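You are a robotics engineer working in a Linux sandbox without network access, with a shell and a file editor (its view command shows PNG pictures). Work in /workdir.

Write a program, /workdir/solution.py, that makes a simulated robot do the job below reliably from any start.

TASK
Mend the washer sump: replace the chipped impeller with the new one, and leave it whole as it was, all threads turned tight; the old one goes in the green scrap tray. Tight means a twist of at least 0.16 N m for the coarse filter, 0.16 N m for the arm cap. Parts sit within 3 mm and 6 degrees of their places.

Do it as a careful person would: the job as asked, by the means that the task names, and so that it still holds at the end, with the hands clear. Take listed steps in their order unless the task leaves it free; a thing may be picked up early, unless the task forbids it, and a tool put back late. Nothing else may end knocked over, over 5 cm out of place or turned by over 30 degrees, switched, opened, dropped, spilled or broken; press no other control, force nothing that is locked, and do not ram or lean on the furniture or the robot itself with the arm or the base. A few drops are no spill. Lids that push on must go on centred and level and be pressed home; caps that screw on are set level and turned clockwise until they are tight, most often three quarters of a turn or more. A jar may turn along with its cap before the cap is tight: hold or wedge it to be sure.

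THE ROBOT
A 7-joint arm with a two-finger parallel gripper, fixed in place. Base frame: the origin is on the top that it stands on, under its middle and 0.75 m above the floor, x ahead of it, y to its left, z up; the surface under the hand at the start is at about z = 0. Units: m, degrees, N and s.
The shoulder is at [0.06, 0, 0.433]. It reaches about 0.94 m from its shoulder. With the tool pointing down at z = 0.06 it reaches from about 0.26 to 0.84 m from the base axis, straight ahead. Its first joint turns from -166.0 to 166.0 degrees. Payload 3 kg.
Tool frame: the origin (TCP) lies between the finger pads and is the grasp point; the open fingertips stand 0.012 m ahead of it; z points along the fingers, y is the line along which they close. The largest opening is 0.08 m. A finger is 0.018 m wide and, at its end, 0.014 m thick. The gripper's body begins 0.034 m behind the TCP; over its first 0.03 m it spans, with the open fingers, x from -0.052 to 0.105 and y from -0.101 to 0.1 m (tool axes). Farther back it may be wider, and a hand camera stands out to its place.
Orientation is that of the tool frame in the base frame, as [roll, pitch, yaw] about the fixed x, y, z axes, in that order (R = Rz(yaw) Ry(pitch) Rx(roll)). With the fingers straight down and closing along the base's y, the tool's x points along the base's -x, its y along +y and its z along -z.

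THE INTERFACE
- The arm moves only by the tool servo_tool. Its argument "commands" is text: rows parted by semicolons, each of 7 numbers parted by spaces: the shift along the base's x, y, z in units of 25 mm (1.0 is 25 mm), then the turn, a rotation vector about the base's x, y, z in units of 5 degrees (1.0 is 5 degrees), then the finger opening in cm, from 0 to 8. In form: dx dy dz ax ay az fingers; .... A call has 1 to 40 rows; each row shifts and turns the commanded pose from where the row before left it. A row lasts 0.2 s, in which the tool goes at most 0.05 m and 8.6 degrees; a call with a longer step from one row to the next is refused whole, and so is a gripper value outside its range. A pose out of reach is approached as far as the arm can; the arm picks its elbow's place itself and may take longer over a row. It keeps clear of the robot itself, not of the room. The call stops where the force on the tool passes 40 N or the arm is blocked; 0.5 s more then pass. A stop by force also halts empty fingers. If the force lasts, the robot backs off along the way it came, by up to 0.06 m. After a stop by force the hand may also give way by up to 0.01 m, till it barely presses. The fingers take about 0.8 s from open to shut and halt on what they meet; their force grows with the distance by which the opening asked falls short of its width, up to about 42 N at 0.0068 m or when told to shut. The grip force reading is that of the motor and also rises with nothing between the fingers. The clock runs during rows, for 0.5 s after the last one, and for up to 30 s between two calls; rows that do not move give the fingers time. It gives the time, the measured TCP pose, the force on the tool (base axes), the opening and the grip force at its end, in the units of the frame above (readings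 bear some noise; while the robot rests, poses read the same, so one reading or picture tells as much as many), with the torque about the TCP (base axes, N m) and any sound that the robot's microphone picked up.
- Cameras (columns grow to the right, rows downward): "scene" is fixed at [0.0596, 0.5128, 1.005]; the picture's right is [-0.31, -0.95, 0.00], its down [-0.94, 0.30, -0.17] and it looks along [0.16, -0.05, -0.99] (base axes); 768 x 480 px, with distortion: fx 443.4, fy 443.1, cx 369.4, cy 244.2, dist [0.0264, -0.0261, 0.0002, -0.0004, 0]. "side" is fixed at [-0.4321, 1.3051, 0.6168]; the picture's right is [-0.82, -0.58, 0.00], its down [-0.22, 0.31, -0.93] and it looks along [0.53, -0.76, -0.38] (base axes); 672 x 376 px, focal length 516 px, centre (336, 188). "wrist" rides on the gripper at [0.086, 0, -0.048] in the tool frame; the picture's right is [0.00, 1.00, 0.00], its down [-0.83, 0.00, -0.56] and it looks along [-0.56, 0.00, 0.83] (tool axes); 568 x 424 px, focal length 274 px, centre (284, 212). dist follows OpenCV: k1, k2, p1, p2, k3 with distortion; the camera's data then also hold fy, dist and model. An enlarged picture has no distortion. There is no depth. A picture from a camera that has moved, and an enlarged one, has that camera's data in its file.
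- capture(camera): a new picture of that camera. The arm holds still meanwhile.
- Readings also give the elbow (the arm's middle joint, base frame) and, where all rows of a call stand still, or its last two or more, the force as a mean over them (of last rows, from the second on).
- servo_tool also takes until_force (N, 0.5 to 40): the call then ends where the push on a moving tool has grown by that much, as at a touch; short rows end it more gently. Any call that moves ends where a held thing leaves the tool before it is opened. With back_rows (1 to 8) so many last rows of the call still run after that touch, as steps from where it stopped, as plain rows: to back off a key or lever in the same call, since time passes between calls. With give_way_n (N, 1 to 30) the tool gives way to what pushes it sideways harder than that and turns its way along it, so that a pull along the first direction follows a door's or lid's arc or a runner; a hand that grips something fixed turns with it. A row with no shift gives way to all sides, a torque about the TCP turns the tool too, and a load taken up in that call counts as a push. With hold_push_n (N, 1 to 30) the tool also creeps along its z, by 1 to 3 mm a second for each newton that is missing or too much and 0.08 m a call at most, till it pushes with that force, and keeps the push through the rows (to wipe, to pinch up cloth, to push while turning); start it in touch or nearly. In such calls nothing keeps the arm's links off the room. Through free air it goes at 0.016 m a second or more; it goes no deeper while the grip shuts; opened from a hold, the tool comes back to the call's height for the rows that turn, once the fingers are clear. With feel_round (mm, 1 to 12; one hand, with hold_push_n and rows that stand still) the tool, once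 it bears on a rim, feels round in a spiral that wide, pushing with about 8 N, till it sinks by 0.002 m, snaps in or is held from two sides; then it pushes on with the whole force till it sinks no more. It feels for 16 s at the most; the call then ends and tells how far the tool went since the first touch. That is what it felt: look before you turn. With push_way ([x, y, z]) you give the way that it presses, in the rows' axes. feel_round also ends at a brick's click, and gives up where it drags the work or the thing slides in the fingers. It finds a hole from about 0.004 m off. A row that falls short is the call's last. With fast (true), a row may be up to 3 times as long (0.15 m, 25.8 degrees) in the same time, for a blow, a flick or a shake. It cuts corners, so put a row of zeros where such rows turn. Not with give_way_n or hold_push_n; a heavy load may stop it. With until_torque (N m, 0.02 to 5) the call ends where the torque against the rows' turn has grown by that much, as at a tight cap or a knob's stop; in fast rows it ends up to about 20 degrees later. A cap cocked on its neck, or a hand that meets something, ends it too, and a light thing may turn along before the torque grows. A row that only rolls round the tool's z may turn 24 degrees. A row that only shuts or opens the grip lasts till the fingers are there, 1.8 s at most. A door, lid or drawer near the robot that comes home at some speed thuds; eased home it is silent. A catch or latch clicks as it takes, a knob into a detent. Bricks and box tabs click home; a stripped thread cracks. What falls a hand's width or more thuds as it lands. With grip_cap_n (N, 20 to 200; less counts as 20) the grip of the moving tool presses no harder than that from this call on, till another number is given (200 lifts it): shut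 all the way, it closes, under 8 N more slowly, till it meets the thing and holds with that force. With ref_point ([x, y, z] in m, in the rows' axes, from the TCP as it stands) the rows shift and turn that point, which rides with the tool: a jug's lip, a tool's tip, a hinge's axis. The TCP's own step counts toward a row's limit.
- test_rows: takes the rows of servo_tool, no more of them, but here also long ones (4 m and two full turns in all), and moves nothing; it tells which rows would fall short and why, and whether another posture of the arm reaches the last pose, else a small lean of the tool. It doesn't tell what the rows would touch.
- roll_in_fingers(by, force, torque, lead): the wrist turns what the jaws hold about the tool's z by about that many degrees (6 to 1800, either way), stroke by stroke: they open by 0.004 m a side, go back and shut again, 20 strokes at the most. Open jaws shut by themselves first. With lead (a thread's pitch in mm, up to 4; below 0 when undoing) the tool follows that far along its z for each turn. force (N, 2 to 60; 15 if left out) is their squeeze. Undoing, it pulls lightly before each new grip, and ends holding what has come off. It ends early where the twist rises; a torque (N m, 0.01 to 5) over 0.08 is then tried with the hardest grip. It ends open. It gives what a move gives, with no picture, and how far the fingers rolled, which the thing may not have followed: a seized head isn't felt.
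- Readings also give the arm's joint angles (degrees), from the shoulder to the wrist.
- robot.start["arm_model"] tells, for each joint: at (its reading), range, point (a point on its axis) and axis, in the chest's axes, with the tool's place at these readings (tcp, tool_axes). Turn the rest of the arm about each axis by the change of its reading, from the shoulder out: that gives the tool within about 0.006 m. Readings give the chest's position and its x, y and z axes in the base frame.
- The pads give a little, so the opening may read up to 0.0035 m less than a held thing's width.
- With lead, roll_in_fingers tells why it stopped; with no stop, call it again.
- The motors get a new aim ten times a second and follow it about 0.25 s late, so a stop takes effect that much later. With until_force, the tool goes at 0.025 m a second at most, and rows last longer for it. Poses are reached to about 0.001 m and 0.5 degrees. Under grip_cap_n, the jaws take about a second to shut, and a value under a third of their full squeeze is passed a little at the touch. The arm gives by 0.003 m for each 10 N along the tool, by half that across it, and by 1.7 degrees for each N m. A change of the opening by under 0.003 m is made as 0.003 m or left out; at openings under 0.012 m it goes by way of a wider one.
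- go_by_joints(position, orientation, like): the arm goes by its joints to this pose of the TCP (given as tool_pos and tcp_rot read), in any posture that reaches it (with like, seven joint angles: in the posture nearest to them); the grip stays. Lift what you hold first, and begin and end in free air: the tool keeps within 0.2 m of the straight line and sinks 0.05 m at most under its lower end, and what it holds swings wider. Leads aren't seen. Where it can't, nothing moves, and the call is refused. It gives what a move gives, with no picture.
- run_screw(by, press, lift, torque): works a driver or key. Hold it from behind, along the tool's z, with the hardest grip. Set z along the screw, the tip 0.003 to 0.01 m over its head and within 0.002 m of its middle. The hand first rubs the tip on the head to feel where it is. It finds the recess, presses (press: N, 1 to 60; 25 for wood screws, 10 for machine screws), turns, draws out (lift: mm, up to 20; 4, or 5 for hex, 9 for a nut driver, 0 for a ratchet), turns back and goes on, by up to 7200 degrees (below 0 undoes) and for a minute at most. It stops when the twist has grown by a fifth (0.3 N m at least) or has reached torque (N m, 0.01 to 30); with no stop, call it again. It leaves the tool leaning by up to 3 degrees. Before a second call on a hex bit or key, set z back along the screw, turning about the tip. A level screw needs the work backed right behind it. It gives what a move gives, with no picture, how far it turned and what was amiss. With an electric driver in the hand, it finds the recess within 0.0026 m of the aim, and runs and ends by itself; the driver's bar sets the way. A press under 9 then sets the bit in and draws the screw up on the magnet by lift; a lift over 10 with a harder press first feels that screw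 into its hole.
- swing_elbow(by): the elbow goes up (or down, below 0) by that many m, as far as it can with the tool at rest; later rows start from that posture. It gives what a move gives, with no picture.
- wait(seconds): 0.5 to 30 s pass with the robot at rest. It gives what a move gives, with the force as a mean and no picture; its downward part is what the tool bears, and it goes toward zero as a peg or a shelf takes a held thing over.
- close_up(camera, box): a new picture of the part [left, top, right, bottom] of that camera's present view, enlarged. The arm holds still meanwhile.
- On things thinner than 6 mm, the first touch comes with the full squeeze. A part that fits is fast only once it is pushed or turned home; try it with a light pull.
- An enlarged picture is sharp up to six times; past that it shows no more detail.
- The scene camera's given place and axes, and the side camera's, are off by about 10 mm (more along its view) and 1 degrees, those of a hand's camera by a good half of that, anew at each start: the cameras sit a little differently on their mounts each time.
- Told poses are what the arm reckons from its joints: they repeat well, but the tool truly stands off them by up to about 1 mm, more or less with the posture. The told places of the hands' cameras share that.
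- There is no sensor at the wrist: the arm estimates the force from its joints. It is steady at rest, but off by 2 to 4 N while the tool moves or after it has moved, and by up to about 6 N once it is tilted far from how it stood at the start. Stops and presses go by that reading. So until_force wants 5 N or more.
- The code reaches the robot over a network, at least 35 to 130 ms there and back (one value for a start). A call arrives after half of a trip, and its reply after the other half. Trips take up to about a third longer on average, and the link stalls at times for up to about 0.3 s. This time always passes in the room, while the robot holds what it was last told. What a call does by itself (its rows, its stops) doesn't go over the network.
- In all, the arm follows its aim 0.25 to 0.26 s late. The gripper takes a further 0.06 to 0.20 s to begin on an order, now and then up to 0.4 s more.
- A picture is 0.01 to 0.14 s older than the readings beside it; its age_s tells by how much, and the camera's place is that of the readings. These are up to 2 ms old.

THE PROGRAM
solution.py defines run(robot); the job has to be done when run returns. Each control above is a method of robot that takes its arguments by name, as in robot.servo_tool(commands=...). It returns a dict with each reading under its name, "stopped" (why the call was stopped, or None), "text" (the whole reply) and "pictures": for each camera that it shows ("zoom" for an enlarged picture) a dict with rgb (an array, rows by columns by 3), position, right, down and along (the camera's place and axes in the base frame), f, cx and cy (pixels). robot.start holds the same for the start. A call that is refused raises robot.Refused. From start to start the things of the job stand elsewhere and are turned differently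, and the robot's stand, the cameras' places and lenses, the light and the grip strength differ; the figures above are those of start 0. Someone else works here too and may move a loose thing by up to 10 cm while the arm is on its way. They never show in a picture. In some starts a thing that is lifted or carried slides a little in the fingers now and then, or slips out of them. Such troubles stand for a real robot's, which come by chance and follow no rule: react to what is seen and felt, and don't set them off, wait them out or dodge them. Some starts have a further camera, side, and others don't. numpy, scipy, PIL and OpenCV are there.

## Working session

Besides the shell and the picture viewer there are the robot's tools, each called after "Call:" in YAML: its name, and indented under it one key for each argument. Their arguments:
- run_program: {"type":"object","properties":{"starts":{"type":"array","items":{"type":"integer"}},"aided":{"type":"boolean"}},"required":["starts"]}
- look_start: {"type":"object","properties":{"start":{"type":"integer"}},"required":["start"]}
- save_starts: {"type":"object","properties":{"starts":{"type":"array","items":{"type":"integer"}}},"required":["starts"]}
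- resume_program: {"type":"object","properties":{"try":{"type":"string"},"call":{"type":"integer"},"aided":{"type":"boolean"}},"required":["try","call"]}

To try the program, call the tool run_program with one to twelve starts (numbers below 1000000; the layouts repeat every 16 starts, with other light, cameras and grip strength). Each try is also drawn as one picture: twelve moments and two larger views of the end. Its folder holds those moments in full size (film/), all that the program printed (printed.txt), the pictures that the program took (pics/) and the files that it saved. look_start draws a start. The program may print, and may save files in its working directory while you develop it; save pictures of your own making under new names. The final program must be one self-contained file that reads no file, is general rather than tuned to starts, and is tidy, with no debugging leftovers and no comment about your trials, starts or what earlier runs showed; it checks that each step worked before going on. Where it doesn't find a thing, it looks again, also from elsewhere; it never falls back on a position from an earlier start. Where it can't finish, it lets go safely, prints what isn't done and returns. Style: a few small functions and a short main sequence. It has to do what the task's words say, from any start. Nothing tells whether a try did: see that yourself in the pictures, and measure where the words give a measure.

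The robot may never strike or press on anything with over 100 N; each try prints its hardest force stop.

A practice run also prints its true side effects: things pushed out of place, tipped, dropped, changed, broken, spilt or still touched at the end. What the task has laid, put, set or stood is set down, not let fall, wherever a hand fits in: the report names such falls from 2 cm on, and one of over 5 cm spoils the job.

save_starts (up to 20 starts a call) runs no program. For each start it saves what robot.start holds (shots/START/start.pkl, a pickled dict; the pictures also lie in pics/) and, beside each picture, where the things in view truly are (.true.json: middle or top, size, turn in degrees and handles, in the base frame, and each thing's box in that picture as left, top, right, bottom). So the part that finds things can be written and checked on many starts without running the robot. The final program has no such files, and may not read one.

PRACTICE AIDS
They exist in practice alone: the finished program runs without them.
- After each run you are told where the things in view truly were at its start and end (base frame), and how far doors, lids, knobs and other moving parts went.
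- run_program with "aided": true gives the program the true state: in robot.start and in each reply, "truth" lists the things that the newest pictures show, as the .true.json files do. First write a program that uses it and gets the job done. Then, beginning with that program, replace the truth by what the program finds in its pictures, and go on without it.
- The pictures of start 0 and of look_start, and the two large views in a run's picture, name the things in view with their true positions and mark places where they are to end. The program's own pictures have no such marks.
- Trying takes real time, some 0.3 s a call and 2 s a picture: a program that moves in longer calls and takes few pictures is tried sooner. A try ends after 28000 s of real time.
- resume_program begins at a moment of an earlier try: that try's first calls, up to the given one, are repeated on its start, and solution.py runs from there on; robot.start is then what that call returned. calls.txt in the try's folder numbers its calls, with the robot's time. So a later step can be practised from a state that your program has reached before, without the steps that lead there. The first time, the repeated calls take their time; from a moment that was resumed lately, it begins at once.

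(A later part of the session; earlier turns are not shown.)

```bash
cd /workdir; cut -c1-200 runs/038_start225/log.txt | sed -n 1,95p
```

```text
   1.5 c3    PIC 0 wrist (195.9 445.8 338.3 y0.0 t180.0) [69.9, -6.4, 3.1, 141.0, 0.6, 45.4, 72.7]
   1.5 c3    = sieve_view  -> n609 (320.8 249.7 81.7 y-89.8 t0.6)   
   3.6 c6    = sieve_view  -> n867 (0.8 0.6 82.7 y-0.0 t0.6)   
   6.2 c9    PIC 1 wrist (0.2 -19.9 260.5 y-269.8 t179.9) [56.9, -15.6, -12.6, 165.4, -6.9, 30.0, 50.4]
   6.2 c9    = sieve_view  -> n852 (-0.3 -1.8 81.2 y-0.0 t0.6)   
   8.8 c12   PIC 2 wrist (-0.0 -19.8 200.2 y50.0 t179.7) [52.8, -2.3, -6.9, 165.8, 0.1, 16.5, 85.8]
   8.8 c12   = sieve_view  -> n822 (-0.3 0.6 81.2 y-0.0 t0.6)   
  12.5 c15   PIC 3 wrist (0.2 -20.5 200.1 y-225.4 t179.9) [54.7, -2.3, -8.9, 165.8, -1.5, 16.6, 2.5]
  12.5 c15   = sieve_view  -> n730 (1.6 -2.2 80.9 y0.0 t0.7)   
  15.2 c18   PIC 4 wrist (-0.2 -80.0 199.7 y-269.9 t160.3) [56.4, -3.7, -6.4, 163.7, 25.7, 35.6, 26.8]
  15.2 c18   = sieve_view  -> n747 (-1.2 4.5 82.1 y-0.0 t0.7)   
  15.2 c18   = calibrate  -> [(249.8 -320.0 9.6 y89.8 t0.7) (0.4 2.0 70.5 y-0.0 t0.1) 0.13]   
  15.2 c18   > locate scrap trayNone
  18.2 c21     PIC 5 wrist (-169.5 -194.6 259.9 y-269.8 t179.9) [65.8, -3.7, 15.6, 152.1, 2.1, 31.5, 79.2]
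  18.2 c21     = search scrap trayNone -> (-250.1 26.1 9.4 y-180.2 t0.4) [6.4s]  
  27.6 c24     PIC 6 wrist (-250.7 -5.5 160.3 y89.7 t179.8) [55.6, 28.3, 6.8, 124.5, -7.5, 27.6, 68.5]
  27.6 c24     = fit scrap tray(-250.1 26.1 9.4 y-180.2 t0.0) -> q0.37 n306 (-250.3 25.4 10.8 y-180.1 t0.0)   
  27.6 c24   < locate -> True [6.7s]  
  27.6 c24   > locate new impellerNone
  30.7 c27     PIC 7 wrist (-169.6 -194.8 260.4 y-269.8 t179.9) [64.4, -3.8, 17.0, 152.1, 2.4, 31.5, 79.1]
  30.7 c27     = search new impellerNone -> (-172.5 -94.6 13.5 y-269.8 t1.1) [14.3s]  
  47.7 c30     PIC 8 wrist (-172.6 -94.3 114.8 y-269.8 t179.9) [61.9, 25.0, 4.7, 143.8, -9.5, 11.4, 75.2]
  47.7 c30     = fit new impeller(-172.5 -94.6 13.5 y-269.8 t0.0) -> q0.46 n187 (-172.0 -93.9 12.5 y-269.9 t0.0)   
  47.7 c30   < locate -> True [14.6s]  
  47.7 c30   > take_off arm cap(76.0 -0.0 116.0 y0.0 t0.0)
  47.7 c30     > is_seated arm cap(76.0 -0.0 116.0 y0.0 t0.0)
  50.7 c33       PIC 9 wrist (-0.5 -20.5 200.4 y89.8 t179.9) [39.8, -3.1, 6.5, 166.0, 0.9, 17.2, 45.5]
  50.7 c33       = sieve_view  -> n799 (0.2 -0.0 67.9 y0.0 t0.1)   
  50.7 c33       = fit arm cap(76.2 -0.0 116.0 y0.0 t0.0) -> q0.39 n88 (75.8 -0.7 116.4 y0.0 t0.0)   
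  50.7 c33     < is_seated -> True   
  50.7 c33     > take arm cap(75.8 -0.7 116.4 y0.0 t0.0)
  55.8 c36       = lower (76.2 -0.0 130.0 y-270.0 t180.0) 12 -> 0.03   
 152.0 c39       STOP roll_in_fingers it has come off its thread and is still held [-29.9, 15.8, 46.4, 163.9, -63.2, 12.1, -192.9]
 152.0 c39       = screw -1680.00 3 -> -1171.00  it has come off its thread and is still held 
 154.7 c40       = pull 10 -> [9.80 0.90]   z 157.0
 154.7 c40     < take -> None   
 154.7 c40     > park arm cap(76.9 -0.3 140.5 y-89.0 t0.7)
 154.7 c41       SHORT row 19, 20 (row 19: joint 2, 7 at its end (1 is at the shoulder); short by 0.014 m and 6.0 degrees; another posture of the arm reaches the last pose)
 154.7 c42       DROPPED arm cap tool [ 77.  -0. 155.]
 159.7 c44       STOP go_by_joints the force on the tool passed its limit at 40 N (the readings are from after the stop); the commanded pose is now the measured one [-39.0, 44.1, 67.3, 155.6, -77.5, 6
 159.7 c44       = jump (-340.0 -270.0 377.5 y-270.0 t180.0) -> None   
 163.9 c47       STOP servo_tool stopped in row 14: the force on the tool passed its limit at 43 N (the readings are from after the stop); the commanded pose is now the measured one [-18.1, 46.8, 58.1
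 163.9 c47   PRINT Trying again: the arm did not arrive (stopped in row 14: the force on the tool passed its limit at 43 N (the readings are from after the stop); the commanded pose is now the measure
 163.9 c47   > let_go 
 163.9 c47     > park arm cap(-92.1 -47.2 109.4 y-218.7 t12.6)
 165.0 c49       STOP servo_tool stopped in row 2: the force on the tool passed its limit at 40 N (the readings are from after the stop); the commanded pose is now the measured one [-17.7, 46.1, 57.7,
 170.9 c50     = lower (-93.2 -45.6 -2.5 y-129.8 t167.7) 7 -> 126.60  stopped in row 3: the force on the tool changed by 
 176.7 c53     STOP go_by_joints None [40.3, 3.0, 15.2, 151.2, 18.7, 33.9, -100.7]
 176.7 c53     = jump (-92.0 -45.9 217.2 y-129.6 t167.2) -> None   
 176.7 c53   < let_go -> None   
 181.6 c56   PIC 10 wrist (0.5 -19.4 200.2 y-270.0 t179.9) [28.4, -3.2, 18.3, 166.1, 3.4, 16.7, 43.3]
 181.6 c56   MOVED new impeller [-172.  -94.   23.] [-290.  -91.   23.] yaw -60 last seen 50.7
 181.6 c56      truth new impeller [-289.7  -90.6   22.5] yaw -150 tilt 0
 181.6 c56   MOVED flat sieve [ 0. -0. 78.] [-164.  -24.   78.] yaw 20 last seen 50.7
 181.6 c56      truth flat sieve [-163.6  -23.8   77.5] yaw -20 tilt 0
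 181.6 c56   MOVED fine filter [  4. -36.  51.] [-173.  -59.   51.] yaw 20 last seen 50.7
 181.6 c56      truth fine filter [-172.6  -58.8   50.5] yaw -20 tilt 0
 181.6 c56   MOVED bearing ring [76. -0. 83.] [-92. -50.  83.] yaw 46 last seen 50.7
 181.6 c56      truth bearing ring [-91.6 -50.   82.5] yaw -46 tilt 0
 181.6 c56   MOVED spray arm [ 76.  -0. 105.] [-92. -51. 105.] yaw 117 last seen 50.7
 181.6 c56      truth spray arm [-91.6 -51.  104.5] yaw -117 tilt 0
 181.6 c56   MOVED coarse filter [  4. -36.  58.] [-173.  -60.   58.] yaw 20 last seen 50.7
 181.6 c56      truth coarse filter [-172.6  -59.8   57.5] yaw -20 tilt 0
 181.6 c56      truth arm cap [-92.6 -51.  129.5] yaw -25 tilt 0
 181.6 c56   MOVED scrap tray [-250.   25.   14.] [-324.   59.   14.] yaw 20 last seen 50.7
 181.6 c56      truth scrap tray [-324.5   59.4   13.5] yaw -20 tilt None
 181.6 c56   MOVED washer sump [ 0. -0. 68.] [-164.  -25.   68.] yaw 20 last seen 50.7
 181.6 c56      truth washer sump [-163.6  -24.8   67.5] yaw -20 tilt 0
 181.6 c56   = sieve_view  -> n380 (-163.9 -23.9 68.2 y-20.1 t0.0)   
 184.6 c59   PIC 11 wrist (-170.4 -43.3 299.8 y-260.3 t179.6) [35.7, -1.7, 27.0, 141.5, 1.5, 40.4, 51.8]
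 184.6 c59   = sieve_view  -> n886 (-163.9 -24.0 68.1 y-20.1 t0.1)   
 184.6 c59   > take_off arm cap(-93.6 -48.5 110.4 y-220.7 t12.1)
 184.6 c59     > locate arm cap(-93.6 -48.5 110.4 y-220.7 t12.1)
 187.0 c62       PIC 12 wrist (-93.5 -140.5 237.7 y-269.7 t179.7) [41.7, -10.2, 31.9, 163.2, 12.0, 25.8, 62.0]
 187.0 c62       = search arm cap(-93.6 -48.5 110.4 y-220.7 t12.1) -> (-92.8 -50.3 122.3 y-20.1 t0.7) [7.0s]  
 195.7 c65       PIC 13 wrist (-93.3 -50.7 220.0 y89.9 t179.8) [32.1, 0.1, 26.3, 156.5, 0.3, 23.4, 58.1]
 195.7 c65       = fit arm cap(-92.8 -50.3 122.3 y-20.1 t0.0) -> q0.40 n83 (-92.9 -50.5 122.6 y-20.1 t0.0)   
 195.7 c65     < locate -> True [7.3s]  
 195.7 c65     > take arm cap(-92.9 -50.5 122.6 y-20.1 t0.0)
 200.6 c68       = lower (-92.5 -50.1 136.6 y69.9 t180.0) 12 -> -0.15   
 211.9 c70       STOP roll_in_fingers it has come off its thread and is still held [-13.4, 35.1, 58.4, 148.3, -71.2, 31.1, -182.5]
 211.9 c70       = screw -1680.00 3 -> -310.00  it has come off its thread and is still held 
 213.2 c71       = pull 10 -> [10.40 -0.80]   z 156.4
 213.2 c71     < take -> None   
 213.2 c71     > park arm cap(-92.0 -50.3 139.9 y-69.8 t0.4)
 213.2 c73       DROPPED arm cap tool [-108.  -56.  155.]
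 217.6 c74   PRINT Trying again: the arm cap slipped out of the fingers
 217.6 c74   > let_go 
 221.5 c77     STOP go_by_joints None [4.2, 3.1, 54.5, 155.0, -7.2, 22.9, -208.6]
 221.5 c77     = jump (-106.8 -56.0 216.8 y3.8 t179.7) -> None   
 221.5 c77   < let_go -> None   
 231.1 c81   PIC 14 wrist (-170.8 -42.4 224.6 y69.9 t179.9) [40.6, 9.3, 21.0, 143.0, -7.2, 28.5, 87.8]
 231.1 c81      truth arm cap [-127.6  -32.9   85.5] yaw -93 tilt 90
 231.1 c81   = sieve_view  -> n824 (-163.8 -23.9 68.0 y-20.1 t0.1)   
 231.1 c81   > take_off arm cap(-108.2 -56.6 180.7 y-86.2 t0.3)
```

View /workdir/runs/038_start225/film.png

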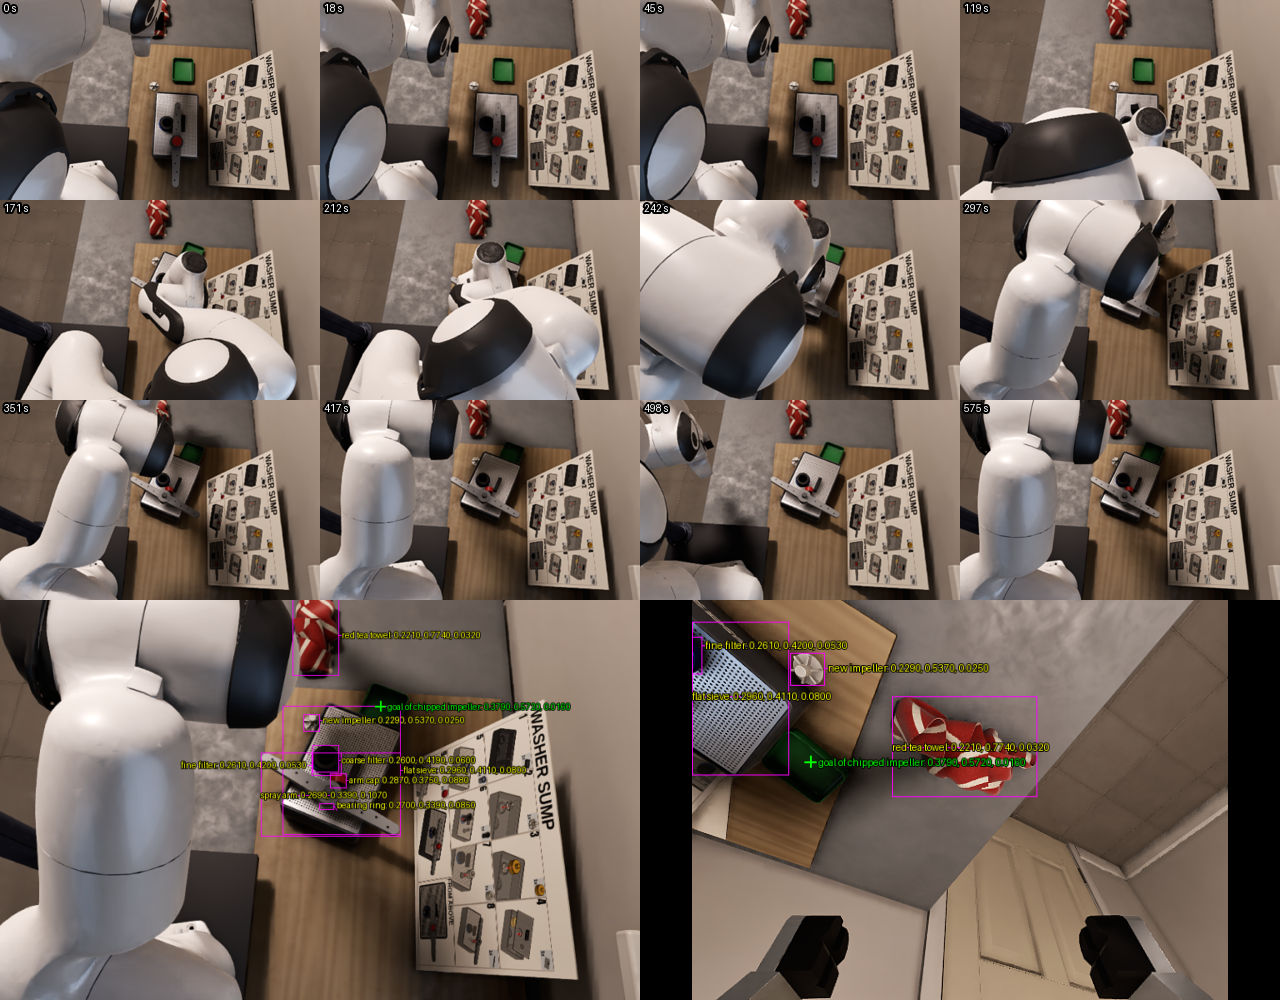

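```bash
cd /workdir; cut -c1-190 runs/038_start225/log.txt | grep -v "truth" | sed -n 82,150p; grep -c SHORT runs/03[68]*/log.txt; grep -h "SHORT\|= jump" runs/036_start209/log.txt | cut -c1-170
```

```text
 221.5 c77   < let_go -> None   
 231.1 c81   PIC 14 wrist (-170.8 -42.4 224.6 y69.9 t179.9) [40.6, 9.3, 21.0, 143.0, -7.2, 28.5, 87.8]
 231.1 c81   = sieve_view  -> n824 (-163.8 -23.9 68.0 y-20.1 t0.1)   
 231.1 c81   > take_off arm cap(-108.2 -56.6 180.7 y-86.2 t0.3)
 231.1 c81     > locate arm cap(-108.2 -56.6 180.7 y-86.2 t0.3)
 233.3 c84       PIC 15 wrist (-108.2 -149.2 238.2 y89.8 t179.7) [46.2, -8.0, 28.4, 161.0, 8.1, 26.5, 67.3]
 233.3 c84       = search arm cap(-108.2 -56.6 180.7 y-86.2 t0.3) -> (-120.8 -46.6 98.6 y-180.8 t80.9) [7.1s]  
 242.4 c87       PIC 16 wrist (-128.7 -47.0 189.1 y89.9 t179.7) [37.5, 10.4, 21.0, 150.2, -10.0, 20.1, 67.5]
 242.4 c87       = fit arm cap(-120.8 -46.6 98.6 y-180.8 t80.9) -> q0.27 n39 (-120.3 -35.5 97.8 y-180.2 t85.9)   
 242.4 c87       = search arm cap(-120.8 -46.6 98.6 y-180.8 t80.9) -> None [7.7s]  
 254.9 c90       PIC 17 wrist (-29.0 -10.2 237.2 y-150.1 t179.7) [26.7, -7.6, 22.7, 161.4, 6.9, 25.5, -77.0]
 254.9 c90       = search arm cap(-120.8 -46.6 98.6 y-180.8 t80.9) -> (-466.8 -125.7 0.5 y-161.1 t83.9) [7.6s]  
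 267.1 c93       PIC 18 wrist (-474.6 -128.6 97.1 y-269.6 t179.6) [77.3, 60.1, 3.2, 75.0, -3.4, 44.8, 80.8]
 267.1 c93       = fit arm cap(-466.8 -125.7 0.5 y-161.1 t83.9) -> q-0.01 n85 (-471.2 -126.9 -7.5 y-161.6 t80.1)   
 267.1 c93       = search arm cap(-466.8 -125.7 0.5 y-161.1 t83.9) -> (-591.6 -84.2 19.3 y-31.0 t145.1) [7.3s]  
 267.1 c94       SHORT row 4, 5 (row 4: the arm is stretched; short by 0.026 m and 6.0 degrees; no clear posture reaches the last pose from here)
 278.4 c95   PRINT Trying again: the robot refused: it found no way there; nothing moved
 278.4 c95   > let_go 
 279.2 c96   < let_go -> None   
 282.9 c99   PIC 19 wrist (-171.4 -42.0 200.2 y69.8 t179.8) [66.3, 12.5, -3.5, 142.8, 1.8, 25.0, 81.4]
 282.9 c99   = sieve_view  -> n816 (-163.6 -23.8 68.0 y-20.1 t0.1)   
 282.9 c99   > locate scrap tray(-250.3 25.4 10.8 y-180.1 t0.0)
 285.1 c102    PIC 20 wrist (-249.8 -6.0 161.3 y-270.0 t179.9) [62.2, 27.8, 0.7, 124.9, -0.7, 27.3, 63.3]
 285.1 c102    = fit scrap tray(-250.3 25.4 10.8 y-180.1 t0.0) -> q0.08 n33 (-239.2 36.0 12.9 y-173.2 t0.0)   
 285.1 c102    = search scrap tray(-250.3 25.4 10.8 y-180.1 t0.0) -> (-331.7 66.2 6.1 y-201.7 t5.3) [5.0s]  
 292.3 c105    PIC 21 wrist (-317.3 39.3 157.3 y-240.1 t179.6) [57.7, 38.2, 4.6, 106.3, -5.5, 35.6, 35.8]
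 292.3 c105    = fit scrap tray(-331.7 66.2 6.1 y-201.7 t0.0) -> q0.38 n236 (-326.5 60.3 10.3 y-199.6 t0.0)   
 292.3 c105    = search scrap tray(-331.7 66.2 6.1 y-201.7 t5.3) -> (-327.4 65.5 6.1 y-195.5 t5.4) [4.0s]  
 299.3 c108    PIC 22 wrist (-341.9 40.3 157.0 y60.1 t179.8) [68.9, 41.3, -6.3, 100.6, 6.7, 38.3, 88.7]
 299.3 c108    = fit scrap tray(-327.4 65.5 6.1 y-195.5 t0.0) -> q0.29 n348 (-324.2 61.9 11.4 y-199.9 t0.0)   
 299.3 c108  < locate -> True [9.9s]  
 299.3 c108  > locate arm cap(-591.6 -84.2 19.3 y-31.0 t145.1)
 303.0 c111    PIC 23 wrist (-511.5 -131.1 237.3 y-210.3 t179.6) [73.0, 54.6, 12.0, 63.5, -11.0, 63.2, 25.3]
 303.0 c111    = search arm cap(-591.6 -84.2 19.3 y-31.0 t145.1) -> (-457.8 -98.1 14.3 y48.8 t81.3) [6.6s]  
 312.4 c114    PIC 24 wrist (-452.0 -92.0 105.8 y-269.8 t179.9) [75.9, 56.3, 0.9, 80.8, -1.2, 42.9, 76.9]
 312.4 c114    = fit arm cap(-457.8 -98.1 14.3 y48.8 t81.3) -> q0.05 n105 (-457.3 -100.9 13.9 y48.9 t76.7)   
 312.4 c114    = search arm cap(-457.8 -98.1 14.3 y48.8 t81.3) -> (-528.0 -112.5 2.3 y-267.4 t27.2) [6.8s]  
 321.4 c117    PIC 25 wrist (-525.3 -115.0 99.4 y-240.0 t179.9) [76.5, 75.1, 6.1, 45.9, -6.9, 59.4, 51.6]
 321.4 c117    = fit arm cap(-528.0 -112.5 2.3 y-267.4 t27.2) -> q0.08 n60 (-516.5 -112.5 12.9 y-267.1 t27.3)   
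 321.4 c117    = search arm cap(-528.0 -112.5 2.3 y-267.4 t27.2) -> (-508.2 -66.7 10.0 y24.4 t82.9) [7.3s]  
 331.8 c120    PIC 26 wrist (-499.9 -62.9 101.6 y60.0 t179.7) [77.0, 69.1, -3.0, 56.7, 3.1, 54.1, 104.1]
 331.8 c120    = fit arm cap(-508.2 -66.7 10.0 y24.4 t82.9) -> q0.11 n107 (-500.2 -65.5 14.9 y24.7 t78.8)   
 331.8 c120    = search arm cap(-508.2 -66.7 10.0 y24.4 t82.9) -> None [7.4s]  
 343.7 c123    PIC 27 wrist (-498.8 -84.1 237.4 y-179.8 t179.8) [65.6, 54.4, 17.8, 65.3, -16.5, 62.6, -6.3]
 343.7 c123    = search arm cap(-508.2 -66.7 10.0 y24.4 t82.9) -> (-546.6 -151.9 -11.5 y85.1 t13.9) [7.1s]  
 343.7 c124    SHORT row 14 (row 14: the arm is stretched; short by 0.004 m and 3.0 degrees; no clear posture reaches the last pose from here; it does with the tool turned by [30.0, 0.0, 0.0
 353.2 c125  > locate new impeller(-172.0 -93.9 12.5 y-269.9 t0.0)
 357.7 c128    PIC 28 wrist (-172.1 -94.4 141.4 y89.8 t179.9) [66.9, 20.1, 1.2, 145.3, -1.9, 14.5, 69.9]
 357.7 c128    = fit new impeller(-172.0 -93.9 12.5 y-269.9 t0.0) -> q0.15 n27 (-172.0 -93.4 12.5 y-268.3 t0.0)   
 357.7 c128    = search new impeller(-172.0 -93.9 12.5 y-269.9 t0.0) -> (-291.0 -90.7 12.3 y89.8 t0.8) [15.6s]  
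 375.6 c131    PIC 29 wrist (-291.1 -89.9 114.7 y-240.1 t180.0) [64.7, 35.3, 6.9, 121.5, -9.8, 23.7, 49.3]
 375.6 c131    = fit new impeller(-291.0 -90.7 12.3 y89.8 t0.0) -> q0.44 n171 (-290.5 -91.0 12.4 y89.7 t0.0)   
 375.6 c131  < locate -> True [16.2s]  
 375.6 c131  > take_off arm cap(-546.6 -151.9 -11.5 y85.1 t13.9)
 375.6 c131    > locate arm cap(-546.6 -151.9 -11.5 y85.1 t13.9)
 379.0 c134      PIC 30 wrist (-500.2 -233.0 237.6 y-240.1 t179.9) [80.9, 48.8, 10.0, 73.7, -8.7, 58.2, 62.1]
 379.0 c134      = search arm cap(-546.6 -151.9 -11.5 y85.1 t13.9) -> (-529.2 -105.1 5.3 y84.7 t10.1) [6.4s]  
 388.1 c137      PIC 31 wrist (-527.7 -105.4 103.4 y-269.5 t179.8) [77.2, 76.1, 3.5, 43.4, -3.7, 60.5, 79.2]
 388.1 c137      = fit arm cap(-529.2 -105.1 5.3 y84.7 t10.1) -> q0.06 n80 (-523.3 -97.6 -1.5 y84.7 t12.8)   
 388.1 c137      = search arm cap(-529.2 -105.1 5.3 y84.7 t10.1) -> (-565.4 -112.9 -0.5 y43.8 t81.1) [7.0s]  
 388.1 c138      SHORT row 3, 4, 5 (row 3: the arm is stretched; short by 0.01 m and 7.0 degrees; no clear posture reaches the last pose from here)
 398.9 c139  PRINT Trying again: the robot refused: it found no way there; nothing moved
 398.9 c139  > let_go 
 399.7 c140  < let_go -> None   
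 404.0 c143  PIC 32 wrist (-170.2 -42.2 200.3 y70.1 t179.8) [63.1, 12.2, -0.6, 143.2, 0.7, 24.4, 81.7]
 404.0 c143  = sieve_view  -> n817 (-163.7 -23.9 67.9 y-20.1 t0.1)   
 404.0 c143  > take_off arm cap(-565.4 -112.9 -0.5 y43.8 t81.1)
 404.0 c143    > locate arm cap(-565.4 -112.9 -0.5 y43.8 t81.1)
 408.0 c146      PIC 33 wrist (-518.6 -193.5 237.6 y-240.0 t179.7) [79.0, 53.6, 9.7, 65.1, -9.0, 61.7, 58.9]
runs/036_start109/log.txt:0
runs/036_start112/log.txt:0
runs/036_start200/log.txt:0
runs/036_start201/log.txt:0
runs/036_start202/log.txt:0
runs/036_start203/log.txt:0
runs/036_start204/log.txt:0
runs/036_start205/log.txt:0
runs/036_start206/log.txt:0
runs/036_start207/log.txt:0
runs/036_start208/log.txt:0
runs/036_start209/log.txt:0
runs/038_start210/log.txt:0
runs/038_start211/log.txt:0
runs/038_start212/log.txt:0
runs/038_start213/log.txt:0
runs/038_start214/log.txt:0
runs/038_start215/log.txt:0
runs/038_start216/log.txt:0
runs/038_start225/log.txt:11
 225.2 c80       = jump (-0.4 -19.7 200.0 y89.8 t179.9) -> None   
 349.3 c129      = jump (0.6 -20.5 201.3 y-269.8 t179.8) -> None   
 505.1 c232      = jump (0.5 -21.2 200.7 y-269.4 t179.8) -> None   
```

```bash
cd /workdir; cut -c1-190 runs/038_start216/log.txt | awk '$1>838 && $1<1030' | grep -v "sieve_view\|fit sump" | head -110
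```

```text
 842.4 c394      = lower (-89.5 -269.2 61.9 y89.9 t180.0) 12 -> -0.53   
 845.5 c396      = pull 10 -> [9.90 2.30]   z 71.9
 845.5 c396    < take -> None   
 845.5 c396    > insert fine filter(-89.4 -269.8 10.4 y-0.2 t0.3)
 845.5 c398      DROPPED fine filter tool [ -90. -270.   75.]
 849.6 c399  PRINT Trying again: the fine filter slipped out of the fingers
 849.6 c399  > let_go 
 852.6 c401  < let_go -> None   
 855.6 c404  PIC 65 wrist (-0.2 -19.2 200.1 y90.0 t179.8) [12.8, 4.3, -7.8, 156.2, 1.3, 19.6, 48.7]
 855.6 c404  > put_on fine filter(-89.8 -269.6 53.6 y-0.2 t0.3)
 855.6 c404    > locate fine filter(-89.8 -269.6 53.6 y-0.2 t0.3)
 859.5 c407      PIC 66 wrist (-89.9 -363.4 240.2 y-269.7 t179.7) [39.1, -2.9, 18.5, 155.9, 1.5, 26.7, 101.0]
 859.5 c407      = search fine filter(-89.8 -269.6 53.6 y-0.2 t0.3) -> (-89.8 -204.6 15.8 y-97.8 t66.8) [8.0s]  
 870.3 c410      PIC 67 wrist (-91.0 -230.5 117.0 y89.8 t179.9) [33.0, 21.0, 2.8, 153.4, -10.6, 5.6, 91.3]
 870.3 c410      = fit fine filter(-89.8 -204.6 15.8 y-97.8 t66.8) -> q0.17 n204 (-93.0 -214.9 9.6 y-98.4 t63.8)   
 870.3 c410      = search fine filter(-89.8 -204.6 15.8 y-97.8 t66.8) -> (-89.5 -235.8 11.5 y-101.1 t39.3) [3.9s]  
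 876.6 c413      PIC 68 wrist (-89.3 -254.0 123.6 y-239.7 t179.8) [29.2, 19.7, 7.6, 153.7, -20.4, 7.4, 71.3]
 876.6 c413      = fit fine filter(-89.5 -235.8 11.5 y-101.1 t39.3) -> q0.29 n136 (-95.9 -240.0 14.3 y-103.0 t32.8)   
 876.6 c413    < locate -> True [12.4s]  
 876.6 c413    > take fine filter(-95.9 -240.0 14.3 y-103.0 t32.8)
 876.6 c413      = choose_hold fine filter(-95.9 -240.0 14.3 y-103.0 t32.8) -> [(346.2 -320.7 60.5 y-30.0 t180.0) 58]   
 883.7 c416      = lower (-89.2 -272.3 65.6 y-269.9 t147.2) 12 -> -0.75   
 886.8 c418      = pull 10 -> [10.60 0.70]   z 75.8
 886.8 c418    < take -> None   
 886.8 c418    > park fine filter(-95.6 -240.3 23.9 y-103.1 t32.7)
 889.8 c422      PIC 69 wrist (-89.8 -269.7 74.0 y89.9 t179.7) [48.5, 30.0, 0.2, 150.3, 22.0, -0.7, 71.7]
 889.8 c422         truth fine filter [ -87.2 -285.7   41.5] yaw 3 tilt 32
 889.8 c422      = fit fine filter(-90.1 -269.6 13.0 y-105.1 t0.3) -> q0.09 n199 (-87.3 -262.4 18.2 y-105.1 t0.3)   
 889.8 c422      in hand False [0. 0. 0.] [ 0. -0.  0.]
 891.6 c423      = lower (-90.0 -270.0 59.5 y90.0 t180.0) 7 -> 8.70  stopped in row 5: the force on the tool changed by 
 891.6 c423      = set_down fine filter(-95.6 -240.3 23.9 y-103.1 t32.7) (-90.0 -270.0 59.5 y90.0 t180.0) -> False   
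 894.9 c427      PIC 70 wrist (-189.8 -269.9 145.2 y89.9 t179.7) [58.7, 24.5, -12.3, 137.1, 14.9, 19.4, 78.5]
 894.9 c427         truth fine filter [-186.9 -286.4  112.5] yaw 3 tilt 32
 894.9 c427      = fit fine filter(-190.0 -269.7 84.2 y-105.1 t0.3) -> q0.05 n201 (-190.1 -273.8 83.6 y-105.1 t0.3)   
 894.9 c427      in hand False [0. 0. 0.] [ 0. -0.  0.]
 898.2 c428      = lower (-190.0 -270.0 129.9 y90.0 t180.0) 7 -> -8.58   
 898.2 c428      = set_down fine filter(-90.5 -270.2 7.2 y-104.6 t0.2) (-190.0 -270.0 129.9 y90.0 t180.0) -> False   
 902.0 c432      PIC 71 wrist (-90.0 -160.3 87.4 y90.0 t179.9) [35.5, 28.1, -2.6, 148.4, 21.8, 3.7, 56.4]
 902.0 c432         truth fine filter [ -87.2 -185.3   64.5] yaw 6 tilt 64
 902.0 c432         truth coarse filter [-191.2 -270.8   35.5] yaw -147 tilt 0
 902.0 c432      = fit fine filter(-90.1 -160.4 26.4 y-105.0 t0.1) -> q0.05 n203 (-87.8 -164.8 28.6 y-105.0 t0.1)   
 902.0 c432      in hand False [0. 0. 0.] [ 0. -0.  0.]
 905.3 c433      = lower (-90.0 -160.0 71.5 y90.0 t180.0) 7 -> -8.80   
 905.3 c433      = set_down fine filter(-190.4 -269.6 60.3 y-105.1 t0.4) (-90.0 -160.0 71.5 y90.0 t180.0) -> False   
 905.3 c433  PRINT Trying again: there is no place for the fine filter
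 905.3 c433  > let_go 
 905.3 c433    > park fine filter(-90.9 -160.5 1.7 y-104.9 t0.3)
 908.3 c437      PIC 72 wrist (-90.6 -270.2 74.3 y-269.7 t179.9) [49.5, 30.0, 0.1, 149.8, 26.8, 0.1, 67.4]
 908.3 c437         truth fine filter [ -88.  -296.3   52.5] yaw 7 tilt 66
 908.3 c437      = fit fine filter(-90.7 -270.3 13.3 y-104.7 t0.1) -> q0.05 n203 (-90.0 -270.8 13.4 y-104.7 t0.1)   
 908.3 c437      in hand False [0. 0. 0.] [ 0. -0.  0.]
 911.6 c438      = lower (-90.0 -270.0 59.5 y90.0 t180.0) 7 -> -9.50   
 911.6 c438      = set_down fine filter(-90.9 -160.5 1.7 y-104.9 t0.3) (-90.0 -270.0 59.5 y90.0 t180.0) -> False   
 915.1 c442      PIC 73 wrist (-190.5 -270.2 144.3 y-269.6 t179.9) [61.8, 25.0, -14.9, 136.5, 18.8, 20.1, 75.1]
 915.1 c442         truth fine filter [-187.7 -297.   125.5] yaw 7 tilt 73
 915.1 c442      = fit fine filter(-190.5 -270.3 83.3 y-104.6 t0.1) -> q0.09 n202 (-188.5 -275.9 78.7 y-104.6 t0.1)   
 915.1 c442      in hand False [0. 0. 0.] [ 0. -0.  0.]
 918.4 c443      = lower (-190.0 -270.0 129.9 y90.0 t180.0) 7 -> -10.08   
 918.4 c443      = set_down fine filter(-90.2 -269.8 -11.0 y-105.2 t0.4) (-190.0 -270.0 129.9 y90.0 t180.0) -> False   
 922.1 c447      PIC 74 wrist (-90.5 -160.3 86.8 y89.9 t179.8) [38.7, 28.5, -4.5, 147.8, 26.8, 4.3, 53.1]
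 922.1 c447         truth fine filter [ -88.6 -188.1   65.5] yaw 5 tilt 73
 922.1 c447      = fit fine filter(-90.4 -160.1 25.8 y-105.1 t0.2) -> q0.09 n200 (-88.2 -170.0 20.2 y-105.1 t0.2)   
 922.1 c447      in hand False [0. 0. 0.] [ 0. -0.  0.]
 925.4 c448      = lower (-90.0 -160.0 71.5 y90.0 t180.0) 7 -> -10.50   
 925.4 c448      = set_down fine filter(-189.9 -269.8 58.8 y-105.2 t0.1) (-90.0 -160.0 71.5 y90.0 t180.0) -> False   
 927.0 c449    = lower (-89.9 -160.1 -0.5 y-269.7 t179.9) 7 -> 55.70  stopped in row 5: the force on the tool changed by 
 930.6 c451  < let_go -> None [1.1s]  
 932.9 c454  PIC 75 wrist (-0.3 -20.0 199.7 y89.9 t179.7) [39.0, 5.1, -32.5, 156.3, 8.9, 19.5, 43.2]
 932.9 c454     truth fine filter [ -85.8 -188.1   36.5] yaw 5 tilt 79
 932.9 c454  > put_on fine filter(-90.1 -159.0 -5.8 y-104.7 t0.1)
 932.9 c454    > locate fine filter(-90.1 -159.0 -5.8 y-104.7 t0.1)
 936.2 c457      PIC 76 wrist (-90.0 -252.1 239.7 y-269.9 t179.8) [55.2, -4.0, -14.4, 157.3, -2.7, 26.5, 88.2]
 936.2 c457      = search fine filter(-90.1 -159.0 -5.8 y-104.7 t0.1) -> (-83.5 -210.7 27.0 y-254.7 t64.6) [7.3s]  
 946.0 c460      PIC 77 wrist (-86.0 -184.3 128.9 y-269.9 t179.5) [45.7, 19.3, -9.6, 152.6, 21.1, 9.4, 60.6]
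 946.0 c460      = fit fine filter(-83.5 -210.7 27.0 y-254.7 t64.6) -> q0.33 n184 (-83.0 -213.0 26.7 y-257.3 t70.7)   
 946.0 c460    < locate -> True [7.6s]  
 946.0 c460    > take fine filter(-83.0 -213.0 26.7 y-257.3 t70.7)
 946.0 c460      = choose_hold fine filter(-83.0 -213.0 26.7 y-257.3 t70.7) -> [(346.7 -322.6 55.7 y-255.0 t150.0) 58]   
 952.0 c463      = lower (-87.5 -160.9 47.1 y-267.6 t139.0) 12 -> 21.51  stopped in row 13: the force on the tool changed b 
 952.0 c463  PRINT Trying again: the fingers met something on the way to the fine filter
 952.0 c463  > let_go 
 954.2 c464  < let_go -> None   
 956.5 c467  PIC 78 wrist (-0.1 -19.1 200.1 y-269.9 t179.6) [6.6, 4.2, -1.8, 156.3, 1.6, 19.4, 48.2]
 956.5 c467  > locate scrap tray(-249.8 25.3 11.5 y-179.9 t0.0)
 959.9 c470    PIC 79 wrist (-250.0 -6.1 162.2 y90.0 t179.7) [18.8, 34.9, 0.1, 111.7, -0.7, 33.4, 64.5]
 959.9 c470    = fit scrap tray(-249.8 25.3 11.5 y-179.9 t0.0) -> q0.32 n350 (-250.0 25.3 11.3 y-179.9 t0.0)   
 959.9 c470  < locate -> True   
 959.9 c470  > locate arm cap(-338.4 -269.0 4.3 y29.7 t0.0)
 963.3 c473    PIC 80 wrist (-338.2 -268.4 102.7 y89.9 t179.9) [43.0, 45.6, 1.2, 103.0, -1.4, 31.2, 90.1]
 963.3 c473    = fit arm cap(-338.4 -269.0 4.3 y29.7 t0.0) -> q0.39 n81 (-339.2 -267.7 0.3 y29.7 t0.0)   
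 963.3 c473  < locate -> True   
 963.3 c473  > locate spray arm(-200.8 -369.0 -0.0 y0.0 t0.0)
 967.3 c476    PIC 81 wrist (-176.5 -368.5 139.8 y-180.0 t179.7) [32.0, 26.1, 19.7, 137.1, -26.4, 19.8, 29.8]
 967.3 c476    = fit spray arm(-200.8 -369.0 -0.0 y0.0 t0.0) -> q0.56 n276 (-200.8 -369.7 -0.5 y0.1 t0.0)   
 967.3 c476  < locate -> True   
 967.3 c476  > locate bearing ring(-269.2 -270.5 -0.0 y0.2 t0.0)
 971.2 c479    PIC 82 wrist (-269.2 -271.3 102.4 y-269.8 t179.6) [42.8, 38.0, 1.4, 119.0, -1.4, 23.2, 90.0]
 971.2 c479    = fit bearing ring(-269.2 -270.5 -0.0 y0.2 t0.0) -> q0.53 n109 (-269.3 -270.9 0.2 y0.2 t0.0)   
 971.2 c479  < locate -> True   
 971.2 c479  > locate coarse filter(-189.0 -270.2 0.1 y-224.8 t0.0)
 973.2 c482    PIC 83 wrist (-188.7 -270.0 126.1 y89.7 t179.7) [42.5, 26.8, 1.3, 136.7, -1.0, 16.6, 89.9]
 973.2 c482    = fit coarse filter(-189.0 -270.2 0.1 y-224.8 t0.0) -> q0.41 n181 (-189.8 -270.3 -0.0 y-224.8 t0.0)   
 973.2 c482  < locate -> True   
 973.2 c482  > locate fine filter(-83.0 -213.0 26.7 y-257.3 t70.7)
 975.6 c485    PIC 84 wrist (-85.9 -185.3 126.6 y-269.7 t179.6) [31.6, 19.2, -0.2, 153.7, -1.8, 6.8, 77.8]
 975.6 c485    = fit fine filter(-83.0 -213.0 26.7 y-257.3 t70.7) -> q0.32 n193 (-83.4 -214.9 28.3 y-258.3 t73.4)   
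 975.6 c485  < locate -> True   
 975.6 c485  > locate chipped impeller(-250.3 26.4 15.4 y0.7 t0.0)
 978.9 c488    PIC 85 wrist (-249.8 26.7 116.5 y90.0 t179.7) [14.7, 42.6, 1.5, 106.1, -1.6, 31.4, 62.1]
 978.9 c488    = fit chipped impeller(-250.3 26.4 15.4 y0.7 t0.0) -> q0.32 n172 (-250.1 27.1 14.8 y0.6 t0.0)   
```

```bash
cd /workdir; grep "truth washer\|MOVED\|STOP servo\|SOUND" runs/038_start216/log.txt | cut -c1-150; cut -c1-190 runs/038_start216/log.txt | awk '$1>978 && $1<1075' | grep -v "sieve_view" | head -70
```

```text
 413.9 c152      STOP servo_tool stopped in row 39: the held thing left the tool; the commanded pose is now the measured one [50.8, 33.9, -4.7, 134.0,
 781.1 c359      STOP servo_tool stopped in row 4: the held thing left the tool; the commanded pose is now the measured one [-41.3, 24.3, -0.8, 160.5,
1016.4 c512      STOP servo_tool stopped in row 7: the arm was blocked (arm near the robot's body); the commanded pose is now the measured one [122.8,
1149.9 c577      STOP servo_tool stopped in row 3: the torque grew by the amount asked; the commanded pose is now the measured one [5.3, 24.4, 0.3, 15
1155.1 c582         truth washer sump [ 2.1 -1.5 69.5] yaw -3 tilt 0
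1375.2 c663      STOP servo_tool stopped in row 3: the torque grew by the amount asked; the commanded pose is now the measured one [8.1, 15.7, -7.2, 1
 978.9 c488    PIC 85 wrist (-249.8 26.7 116.5 y90.0 t179.7) [14.7, 42.6, 1.5, 106.1, -1.6, 31.4, 62.1]
 978.9 c488    = fit chipped impeller(-250.3 26.4 15.4 y0.7 t0.0) -> q0.32 n172 (-250.1 27.1 14.8 y0.6 t0.0)   
 978.9 c488  < locate -> True   
 978.9 c488  > put_on fine filter(-83.4 -214.9 28.3 y-258.3 t73.4)
 978.9 c488    > locate fine filter(-83.4 -214.9 28.3 y-258.3 t73.4)
 982.2 c491      PIC 86 wrist (-85.2 -187.3 126.9 y90.0 t179.7) [31.8, 19.0, -0.2, 153.7, -1.8, 7.3, 78.5]
 982.2 c491      = fit fine filter(-83.4 -214.9 28.3 y-258.3 t73.4) -> q0.33 n199 (-83.2 -215.1 28.3 y-258.5 t73.8)   
 982.2 c491    < locate -> True   
 982.2 c491    > take fine filter(-83.2 -215.1 28.3 y-258.5 t73.8)
 982.2 c491      = choose_hold fine filter(-83.2 -215.1 28.3 y-258.5 t73.8) -> [(346.2 -320.7 52.2 y-240.0 t140.0) 58]   
 989.5 c494      = lower (-87.0 -164.7 43.0 y-263.1 t145.4) 12 -> 7.93  stopped in row 20: the force on the tool changed b 
 989.5 c494  PRINT Trying again: the fingers met something on the way to the fine filter
 989.5 c494  > let_go 
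 993.9 c496    STOP go_by_joints None [-10.5, 8.8, 29.1, 145.5, 39.5, 47.2, 21.9]
 993.9 c496    = jump (-86.8 -164.3 219.3 y-263.4 t145.6) -> None   
 993.9 c496  < let_go -> None   
 996.3 c499  PIC 87 wrist (-0.1 -20.2 200.3 y-269.7 t179.8) [-10.5, 4.3, 14.6, 156.5, -3.0, 19.2, 51.6]
 996.3 c499  > put_on fine filter(-83.2 -215.1 28.3 y-258.5 t73.8)
 996.3 c499    > locate fine filter(-83.2 -215.1 28.3 y-258.5 t73.8)
 999.2 c502      PIC 88 wrist (-84.9 -186.4 126.2 y90.0 t179.9) [19.7, 19.6, 7.7, 153.0, -19.7, 8.0, 91.5]
 999.2 c502      = fit fine filter(-83.2 -215.1 28.3 y-258.5 t73.8) -> q0.33 n200 (-83.5 -216.7 30.4 y-259.3 t75.9)   
 999.2 c502    < locate -> True   
 999.2 c502    > take fine filter(-83.5 -216.7 30.4 y-259.3 t75.9)
 999.2 c502      = choose_hold fine filter(-83.5 -216.7 30.4 y-259.3 t75.9) -> [(346.2 -320.7 52.2 y-255.0 t130.0) 58]   
1006.2 c505      = lower (-86.8 -165.7 43.2 y-267.1 t153.9) 12 -> 0.09   
1009.3 c507      = pull 10 -> [10.40 2.50]   z 54.0
1009.3 c507    < take -> None   
1009.3 c507    > park fine filter(-82.8 -216.4 40.5 y-259.1 t75.8)
1013.7 c511      PIC 89 wrist (-91.5 -267.5 67.8 y-239.8 t135.6) [122.5, 64.1, -42.4, 152.1, 19.8, -11.8, 90.6]
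1013.7 c511         truth fine filter [ -91.5 -268.7   43.5] yaw 42 tilt 9
1013.7 c511      = fit fine filter(-88.8 -271.9 15.4 y-209.9 t5.6) -> q0.30 n160 (-89.5 -270.2 14.7 y-209.9 t5.6)   
1013.7 c511      in hand True [-0.8 -0.2  1.7] [-0.  0.  0.]
1016.4 c512      STOP servo_tool stopped in row 7: the arm was blocked (arm near the robot's body); the commanded pose is now the measured one [122.8, 66.4, -41.2, 150.7, 21.1, -11.4, 92.0]
1016.4 c512      = lower (-91.0 -268.2 53.8 y-240.0 t135.0) 7 -> 3.54  stopped in row 7: the arm was blocked (arm near th 
1017.8 c513      = set_down fine filter(-82.8 -216.4 40.5 y-259.1 t75.8) (-91.0 -268.2 53.1 y-240.0 t135.0) -> True   
1017.8 c513    < park -> None   
1017.8 c513  < put_on -> False [1.0s]  
1022.4 c517  PIC 90 wrist (-0.5 -18.9 200.4 y-269.9 t179.8) [31.6, 4.7, -25.7, 156.1, 5.7, 19.8, 45.5]
1022.4 c517     truth fine filter [ -83.7 -276.5   28.5] yaw 45 tilt 0
1022.4 c517  > put_on fine filter(-89.5 -270.5 4.1 y-210.4 t0.0)
1022.4 c517    > locate fine filter(-89.5 -270.5 4.1 y-210.4 t0.0)
1025.9 c520      PIC 91 wrist (-88.7 -270.4 122.5 y-269.9 t179.8) [54.5, 19.8, -6.4, 154.0, 18.0, 6.8, 75.4]
1025.9 c520      = fit fine filter(-89.5 -270.5 4.1 y-210.4 t0.0) -> q0.43 n190 (-83.5 -276.1 0.9 y-210.4 t0.0)   
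1025.9 c520    < locate -> True   
1025.9 c520    > take fine filter(-83.5 -276.1 0.9 y-210.4 t0.0)
1025.9 c520      = choose_hold fine filter(-83.5 -276.1 0.9 y-210.4 t0.0) -> [(346.2 -320.7 60.5 y75.0 t180.0) 58]   
1031.7 c523      = lower (-83.5 -276.1 61.9 y89.6 t180.0) 12 -> -0.26   
1034.7 c525      = pull 10 -> [9.20 3.10]   z 71.4
1034.7 c525    < take -> None   
1034.7 c525    > insert fine filter(-83.9 -276.2 9.9 y-210.4 t0.5)
1038.9 c529      PIC 92 wrist (3.9 -36.2 147.0 y90.0 t179.9) [18.2, 14.0, -9.0, 156.9, 13.1, 9.6, 41.6]
1038.9 c529         truth fine filter [  4.2 -36.2 113.5] yaw 45 tilt 1
1038.9 c529      = fit fine filter(4.0 -36.2 86.0 y-210.0 t0.1) -> q0.35 n201 (5.1 -36.1 84.9 y-210.0 t0.1)   
1038.9 c529      in hand True [-0.1 -1.1  1.1] [ 0.  0. -0.]
1041.9 c531      = lower (2.8 -35.9 128.1 y89.9 t180.0) 12 -> -0.20   
1046.0 c532      = lower (2.8 -35.9 86.1 y89.9 t180.0) 12 -> -0.70  stopped in row 17: the force on the tool changed b 
1047.2 c533    < insert -> None   
1047.2 c533    > is_seated fine filter(3.8 -36.2 23.3 y-210.0 t0.2)
1050.3 c537      PIC 93 wrist (0.4 -19.7 200.2 y90.0 t179.6) [22.5, 4.3, -17.1, 156.5, 2.7, 19.2, 47.9]
1050.3 c537         truth fine filter [  2.7 -36.2  52.5] yaw 45 tilt 0
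1050.3 c537      = fit fine filter(3.8 -36.2 23.3 y-210.0 t0.2) -> q0.43 n148 (3.4 -36.0 23.4 y-210.0 t0.2)   
1050.3 c537    < is_seated -> True   
1050.3 c537  < put_on -> True [1.8s]  
1050.3 c537  > put_on coarse filter(-189.8 -270.3 -0.0 y-224.8 t0.0)
1050.3 c537    > locate coarse filter(-189.8 -270.3 -0.0 y-224.8 t0.0)
1054.2 c540      PIC 94 wrist (-190.7 -270.4 125.7 y89.8 t180.0) [50.2, 27.1, -4.9, 136.2, 7.6, 16.9, 83.7]
1054.2 c540      = fit coarse filter(-189.8 -270.3 -0.0 y-224.8 t0.0) -> q0.43 n179 (-190.1 -270.1 -0.2 y-224.8 t0.0)   
1054.2 c540    < locate -> True   
1054.2 c540    > take coarse filter(-190.1 -270.1 -0.2 y-224.8 t0.0)
1054.2 c540      = choose_hold coarse filter(-190.1 -270.1 -0.2 y-224.8 t0.0) -> [(346.2 -320.7 71.5 y90.0 t180.0) 52]   
```

```bash
cd /workdir; cut -c1-190 runs/038_start215/log.txt | awk '$1>455 && $1<545' | grep -v "sieve_view\|fit sump" | head -60; grep -h "SOUND" runs/038_*/log.txt | cut -c1-120 | head
```

```text
 456.8 c193      = lower (-195.2 -131.8 38.1 y-267.7 t180.0) 12 -> -0.30   
 459.5 c195      = pull 10 -> [9.50 2.20]   z 48.6
 459.5 c195    < take -> None   
 459.5 c195    > insert new impeller(-195.3 -131.2 22.0 y32.8 t0.3)
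 459.5 c197      DROPPED new impeller tool [-195. -131.   56.]
 463.2 c198  PRINT Trying again: the new impeller slipped out of the fingers
 463.2 c198  > let_go 
 466.6 c200  < let_go -> None   
 469.4 c203  PIC 33 wrist (-0.3 -20.7 200.2 y89.8 t179.5) [17.1, 4.1, -11.7, 156.7, 2.0, 18.8, 48.7]
 469.4 c203  > put_on new impeller(-195.1 -131.4 71.3 y32.8 t0.3)
 469.4 c203    > locate new impeller(-195.1 -131.4 71.3 y32.8 t0.3)
 473.2 c206      PIC 34 wrist (-195.5 -224.4 238.8 y-269.9 t179.5) [36.3, 10.9, 2.5, 136.9, 0.0, 32.4, 83.6]
 473.2 c206      = search new impeller(-195.1 -131.4 71.3 y32.8 t0.3) -> (-196.8 -131.2 12.3 y-87.8 t1.1) [13.9s]  
 489.7 c209      PIC 35 wrist (-196.4 -131.5 113.9 y-269.9 t179.9) [28.9, 31.2, -0.1, 130.5, 0.0, 18.2, 73.6]
 489.7 c209      = fit new impeller(-196.8 -131.2 12.3 y-87.8 t0.0) -> q0.48 n179 (-196.3 -131.9 12.7 y-88.0 t0.0)   
 489.7 c209    < locate -> True [14.2s]  
 489.7 c209    > take new impeller(-196.3 -131.9 12.7 y-88.0 t0.0)
 489.7 c209      = choose_hold new impeller(-196.3 -131.9 12.7 y-88.0 t0.0) -> [(346.7 -320.9 24.4 y-45.1 t180.0) 15]   
 496.2 c212      = lower (-196.3 -131.9 38.2 y-268.0 t180.0) 12 -> -0.71   
 499.0 c214  PRINT Trying again: the fingers did not close on the new impeller
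 499.0 c214  > let_go 
 501.6 c215  < let_go -> None   
 504.3 c218  PIC 36 wrist (0.3 -20.5 200.2 y89.8 t179.6) [13.7, 4.1, -8.5, 156.2, 2.6, 20.1, 47.9]
 504.3 c218  MOVED new impeller [-196. -132.   24.] [-140. -135.   24.] yaw -1 last seen 489.7
 504.3 c218     truth new impeller [-140.1 -135.3   23.9] yaw -27 tilt 0
 504.3 c218  > put_on new impeller(-196.3 -131.9 12.7 y-88.0 t0.0)
 504.3 c218    > locate new impeller(-196.3 -131.9 12.7 y-88.0 t0.0)
 507.9 c221      PIC 37 wrist (-196.5 -131.6 114.5 y89.8 t179.9) [31.9, 31.2, -2.6, 130.3, 3.8, 18.6, 71.2]
 507.9 c221      = fit new impeller(-196.3 -131.9 12.7 y-88.0 t0.0) -> q0.01 n169 (-195.3 -127.7 13.5 y-84.8 t0.0)   
 507.9 c221      = search new impeller(-196.3 -131.9 12.7 y-88.0 t0.0) -> (-140.9 -135.4 12.3 y-27.0 t0.2) [14.5s]  
 524.9 c224      PIC 38 wrist (-141.4 -135.9 114.9 y-239.6 t179.6) [24.1, 26.5, 2.3, 140.9, -5.5, 12.3, 46.1]
 524.9 c224      = fit new impeller(-140.9 -135.4 12.3 y-27.0 t0.0) -> q0.46 n173 (-140.6 -136.0 12.5 y-27.4 t0.0)   
 524.9 c224    < locate -> True [15.1s]  
 524.9 c224    > take new impeller(-140.6 -136.0 12.5 y-27.4 t0.0)
 524.9 c224      = choose_hold new impeller(-140.6 -136.0 12.5 y-27.4 t0.0) -> [(346.7 -320.9 24.4 y-105.1 t180.0) 15]   
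 532.2 c227      = lower (-140.6 -136.0 38.0 y-267.4 t180.0) 12 -> 0.27   
 535.0 c229      = pull 10 -> [9.60 0.70]   z 49.2
 535.0 c229    < take -> None   
 535.0 c229    > insert new impeller(-141.2 -136.5 22.6 y-27.5 t0.1)
 538.7 c233      PIC 39 wrist (-72.0 -0.2 77.8 y60.2 t179.8) [15.4, 33.2, -4.0, 138.0, 14.7, 9.3, 72.2]
 538.7 c233         truth new impeller [-71.9   0.4  62.9] yaw -60 tilt 0
 538.7 c233      = fit new impeller(-72.1 -0.3 52.3 y-59.8 t0.2) -> q0.49 n127 (-72.5 -0.3 52.7 y-59.5 t0.2)   
 538.7 c233      in hand True [ 0.3  0.4 -0.4] [-0.  -0.  -0.3]
 541.8 c235      = lower (-71.4 -0.4 57.1 y59.7 t180.0) 12 -> 0.67   
 544.1 c236      = lower (-71.4 -0.4 46.1 y59.7 t180.0) 12 -> 0.27  stopped in row 8: the force on the tool changed by 
```

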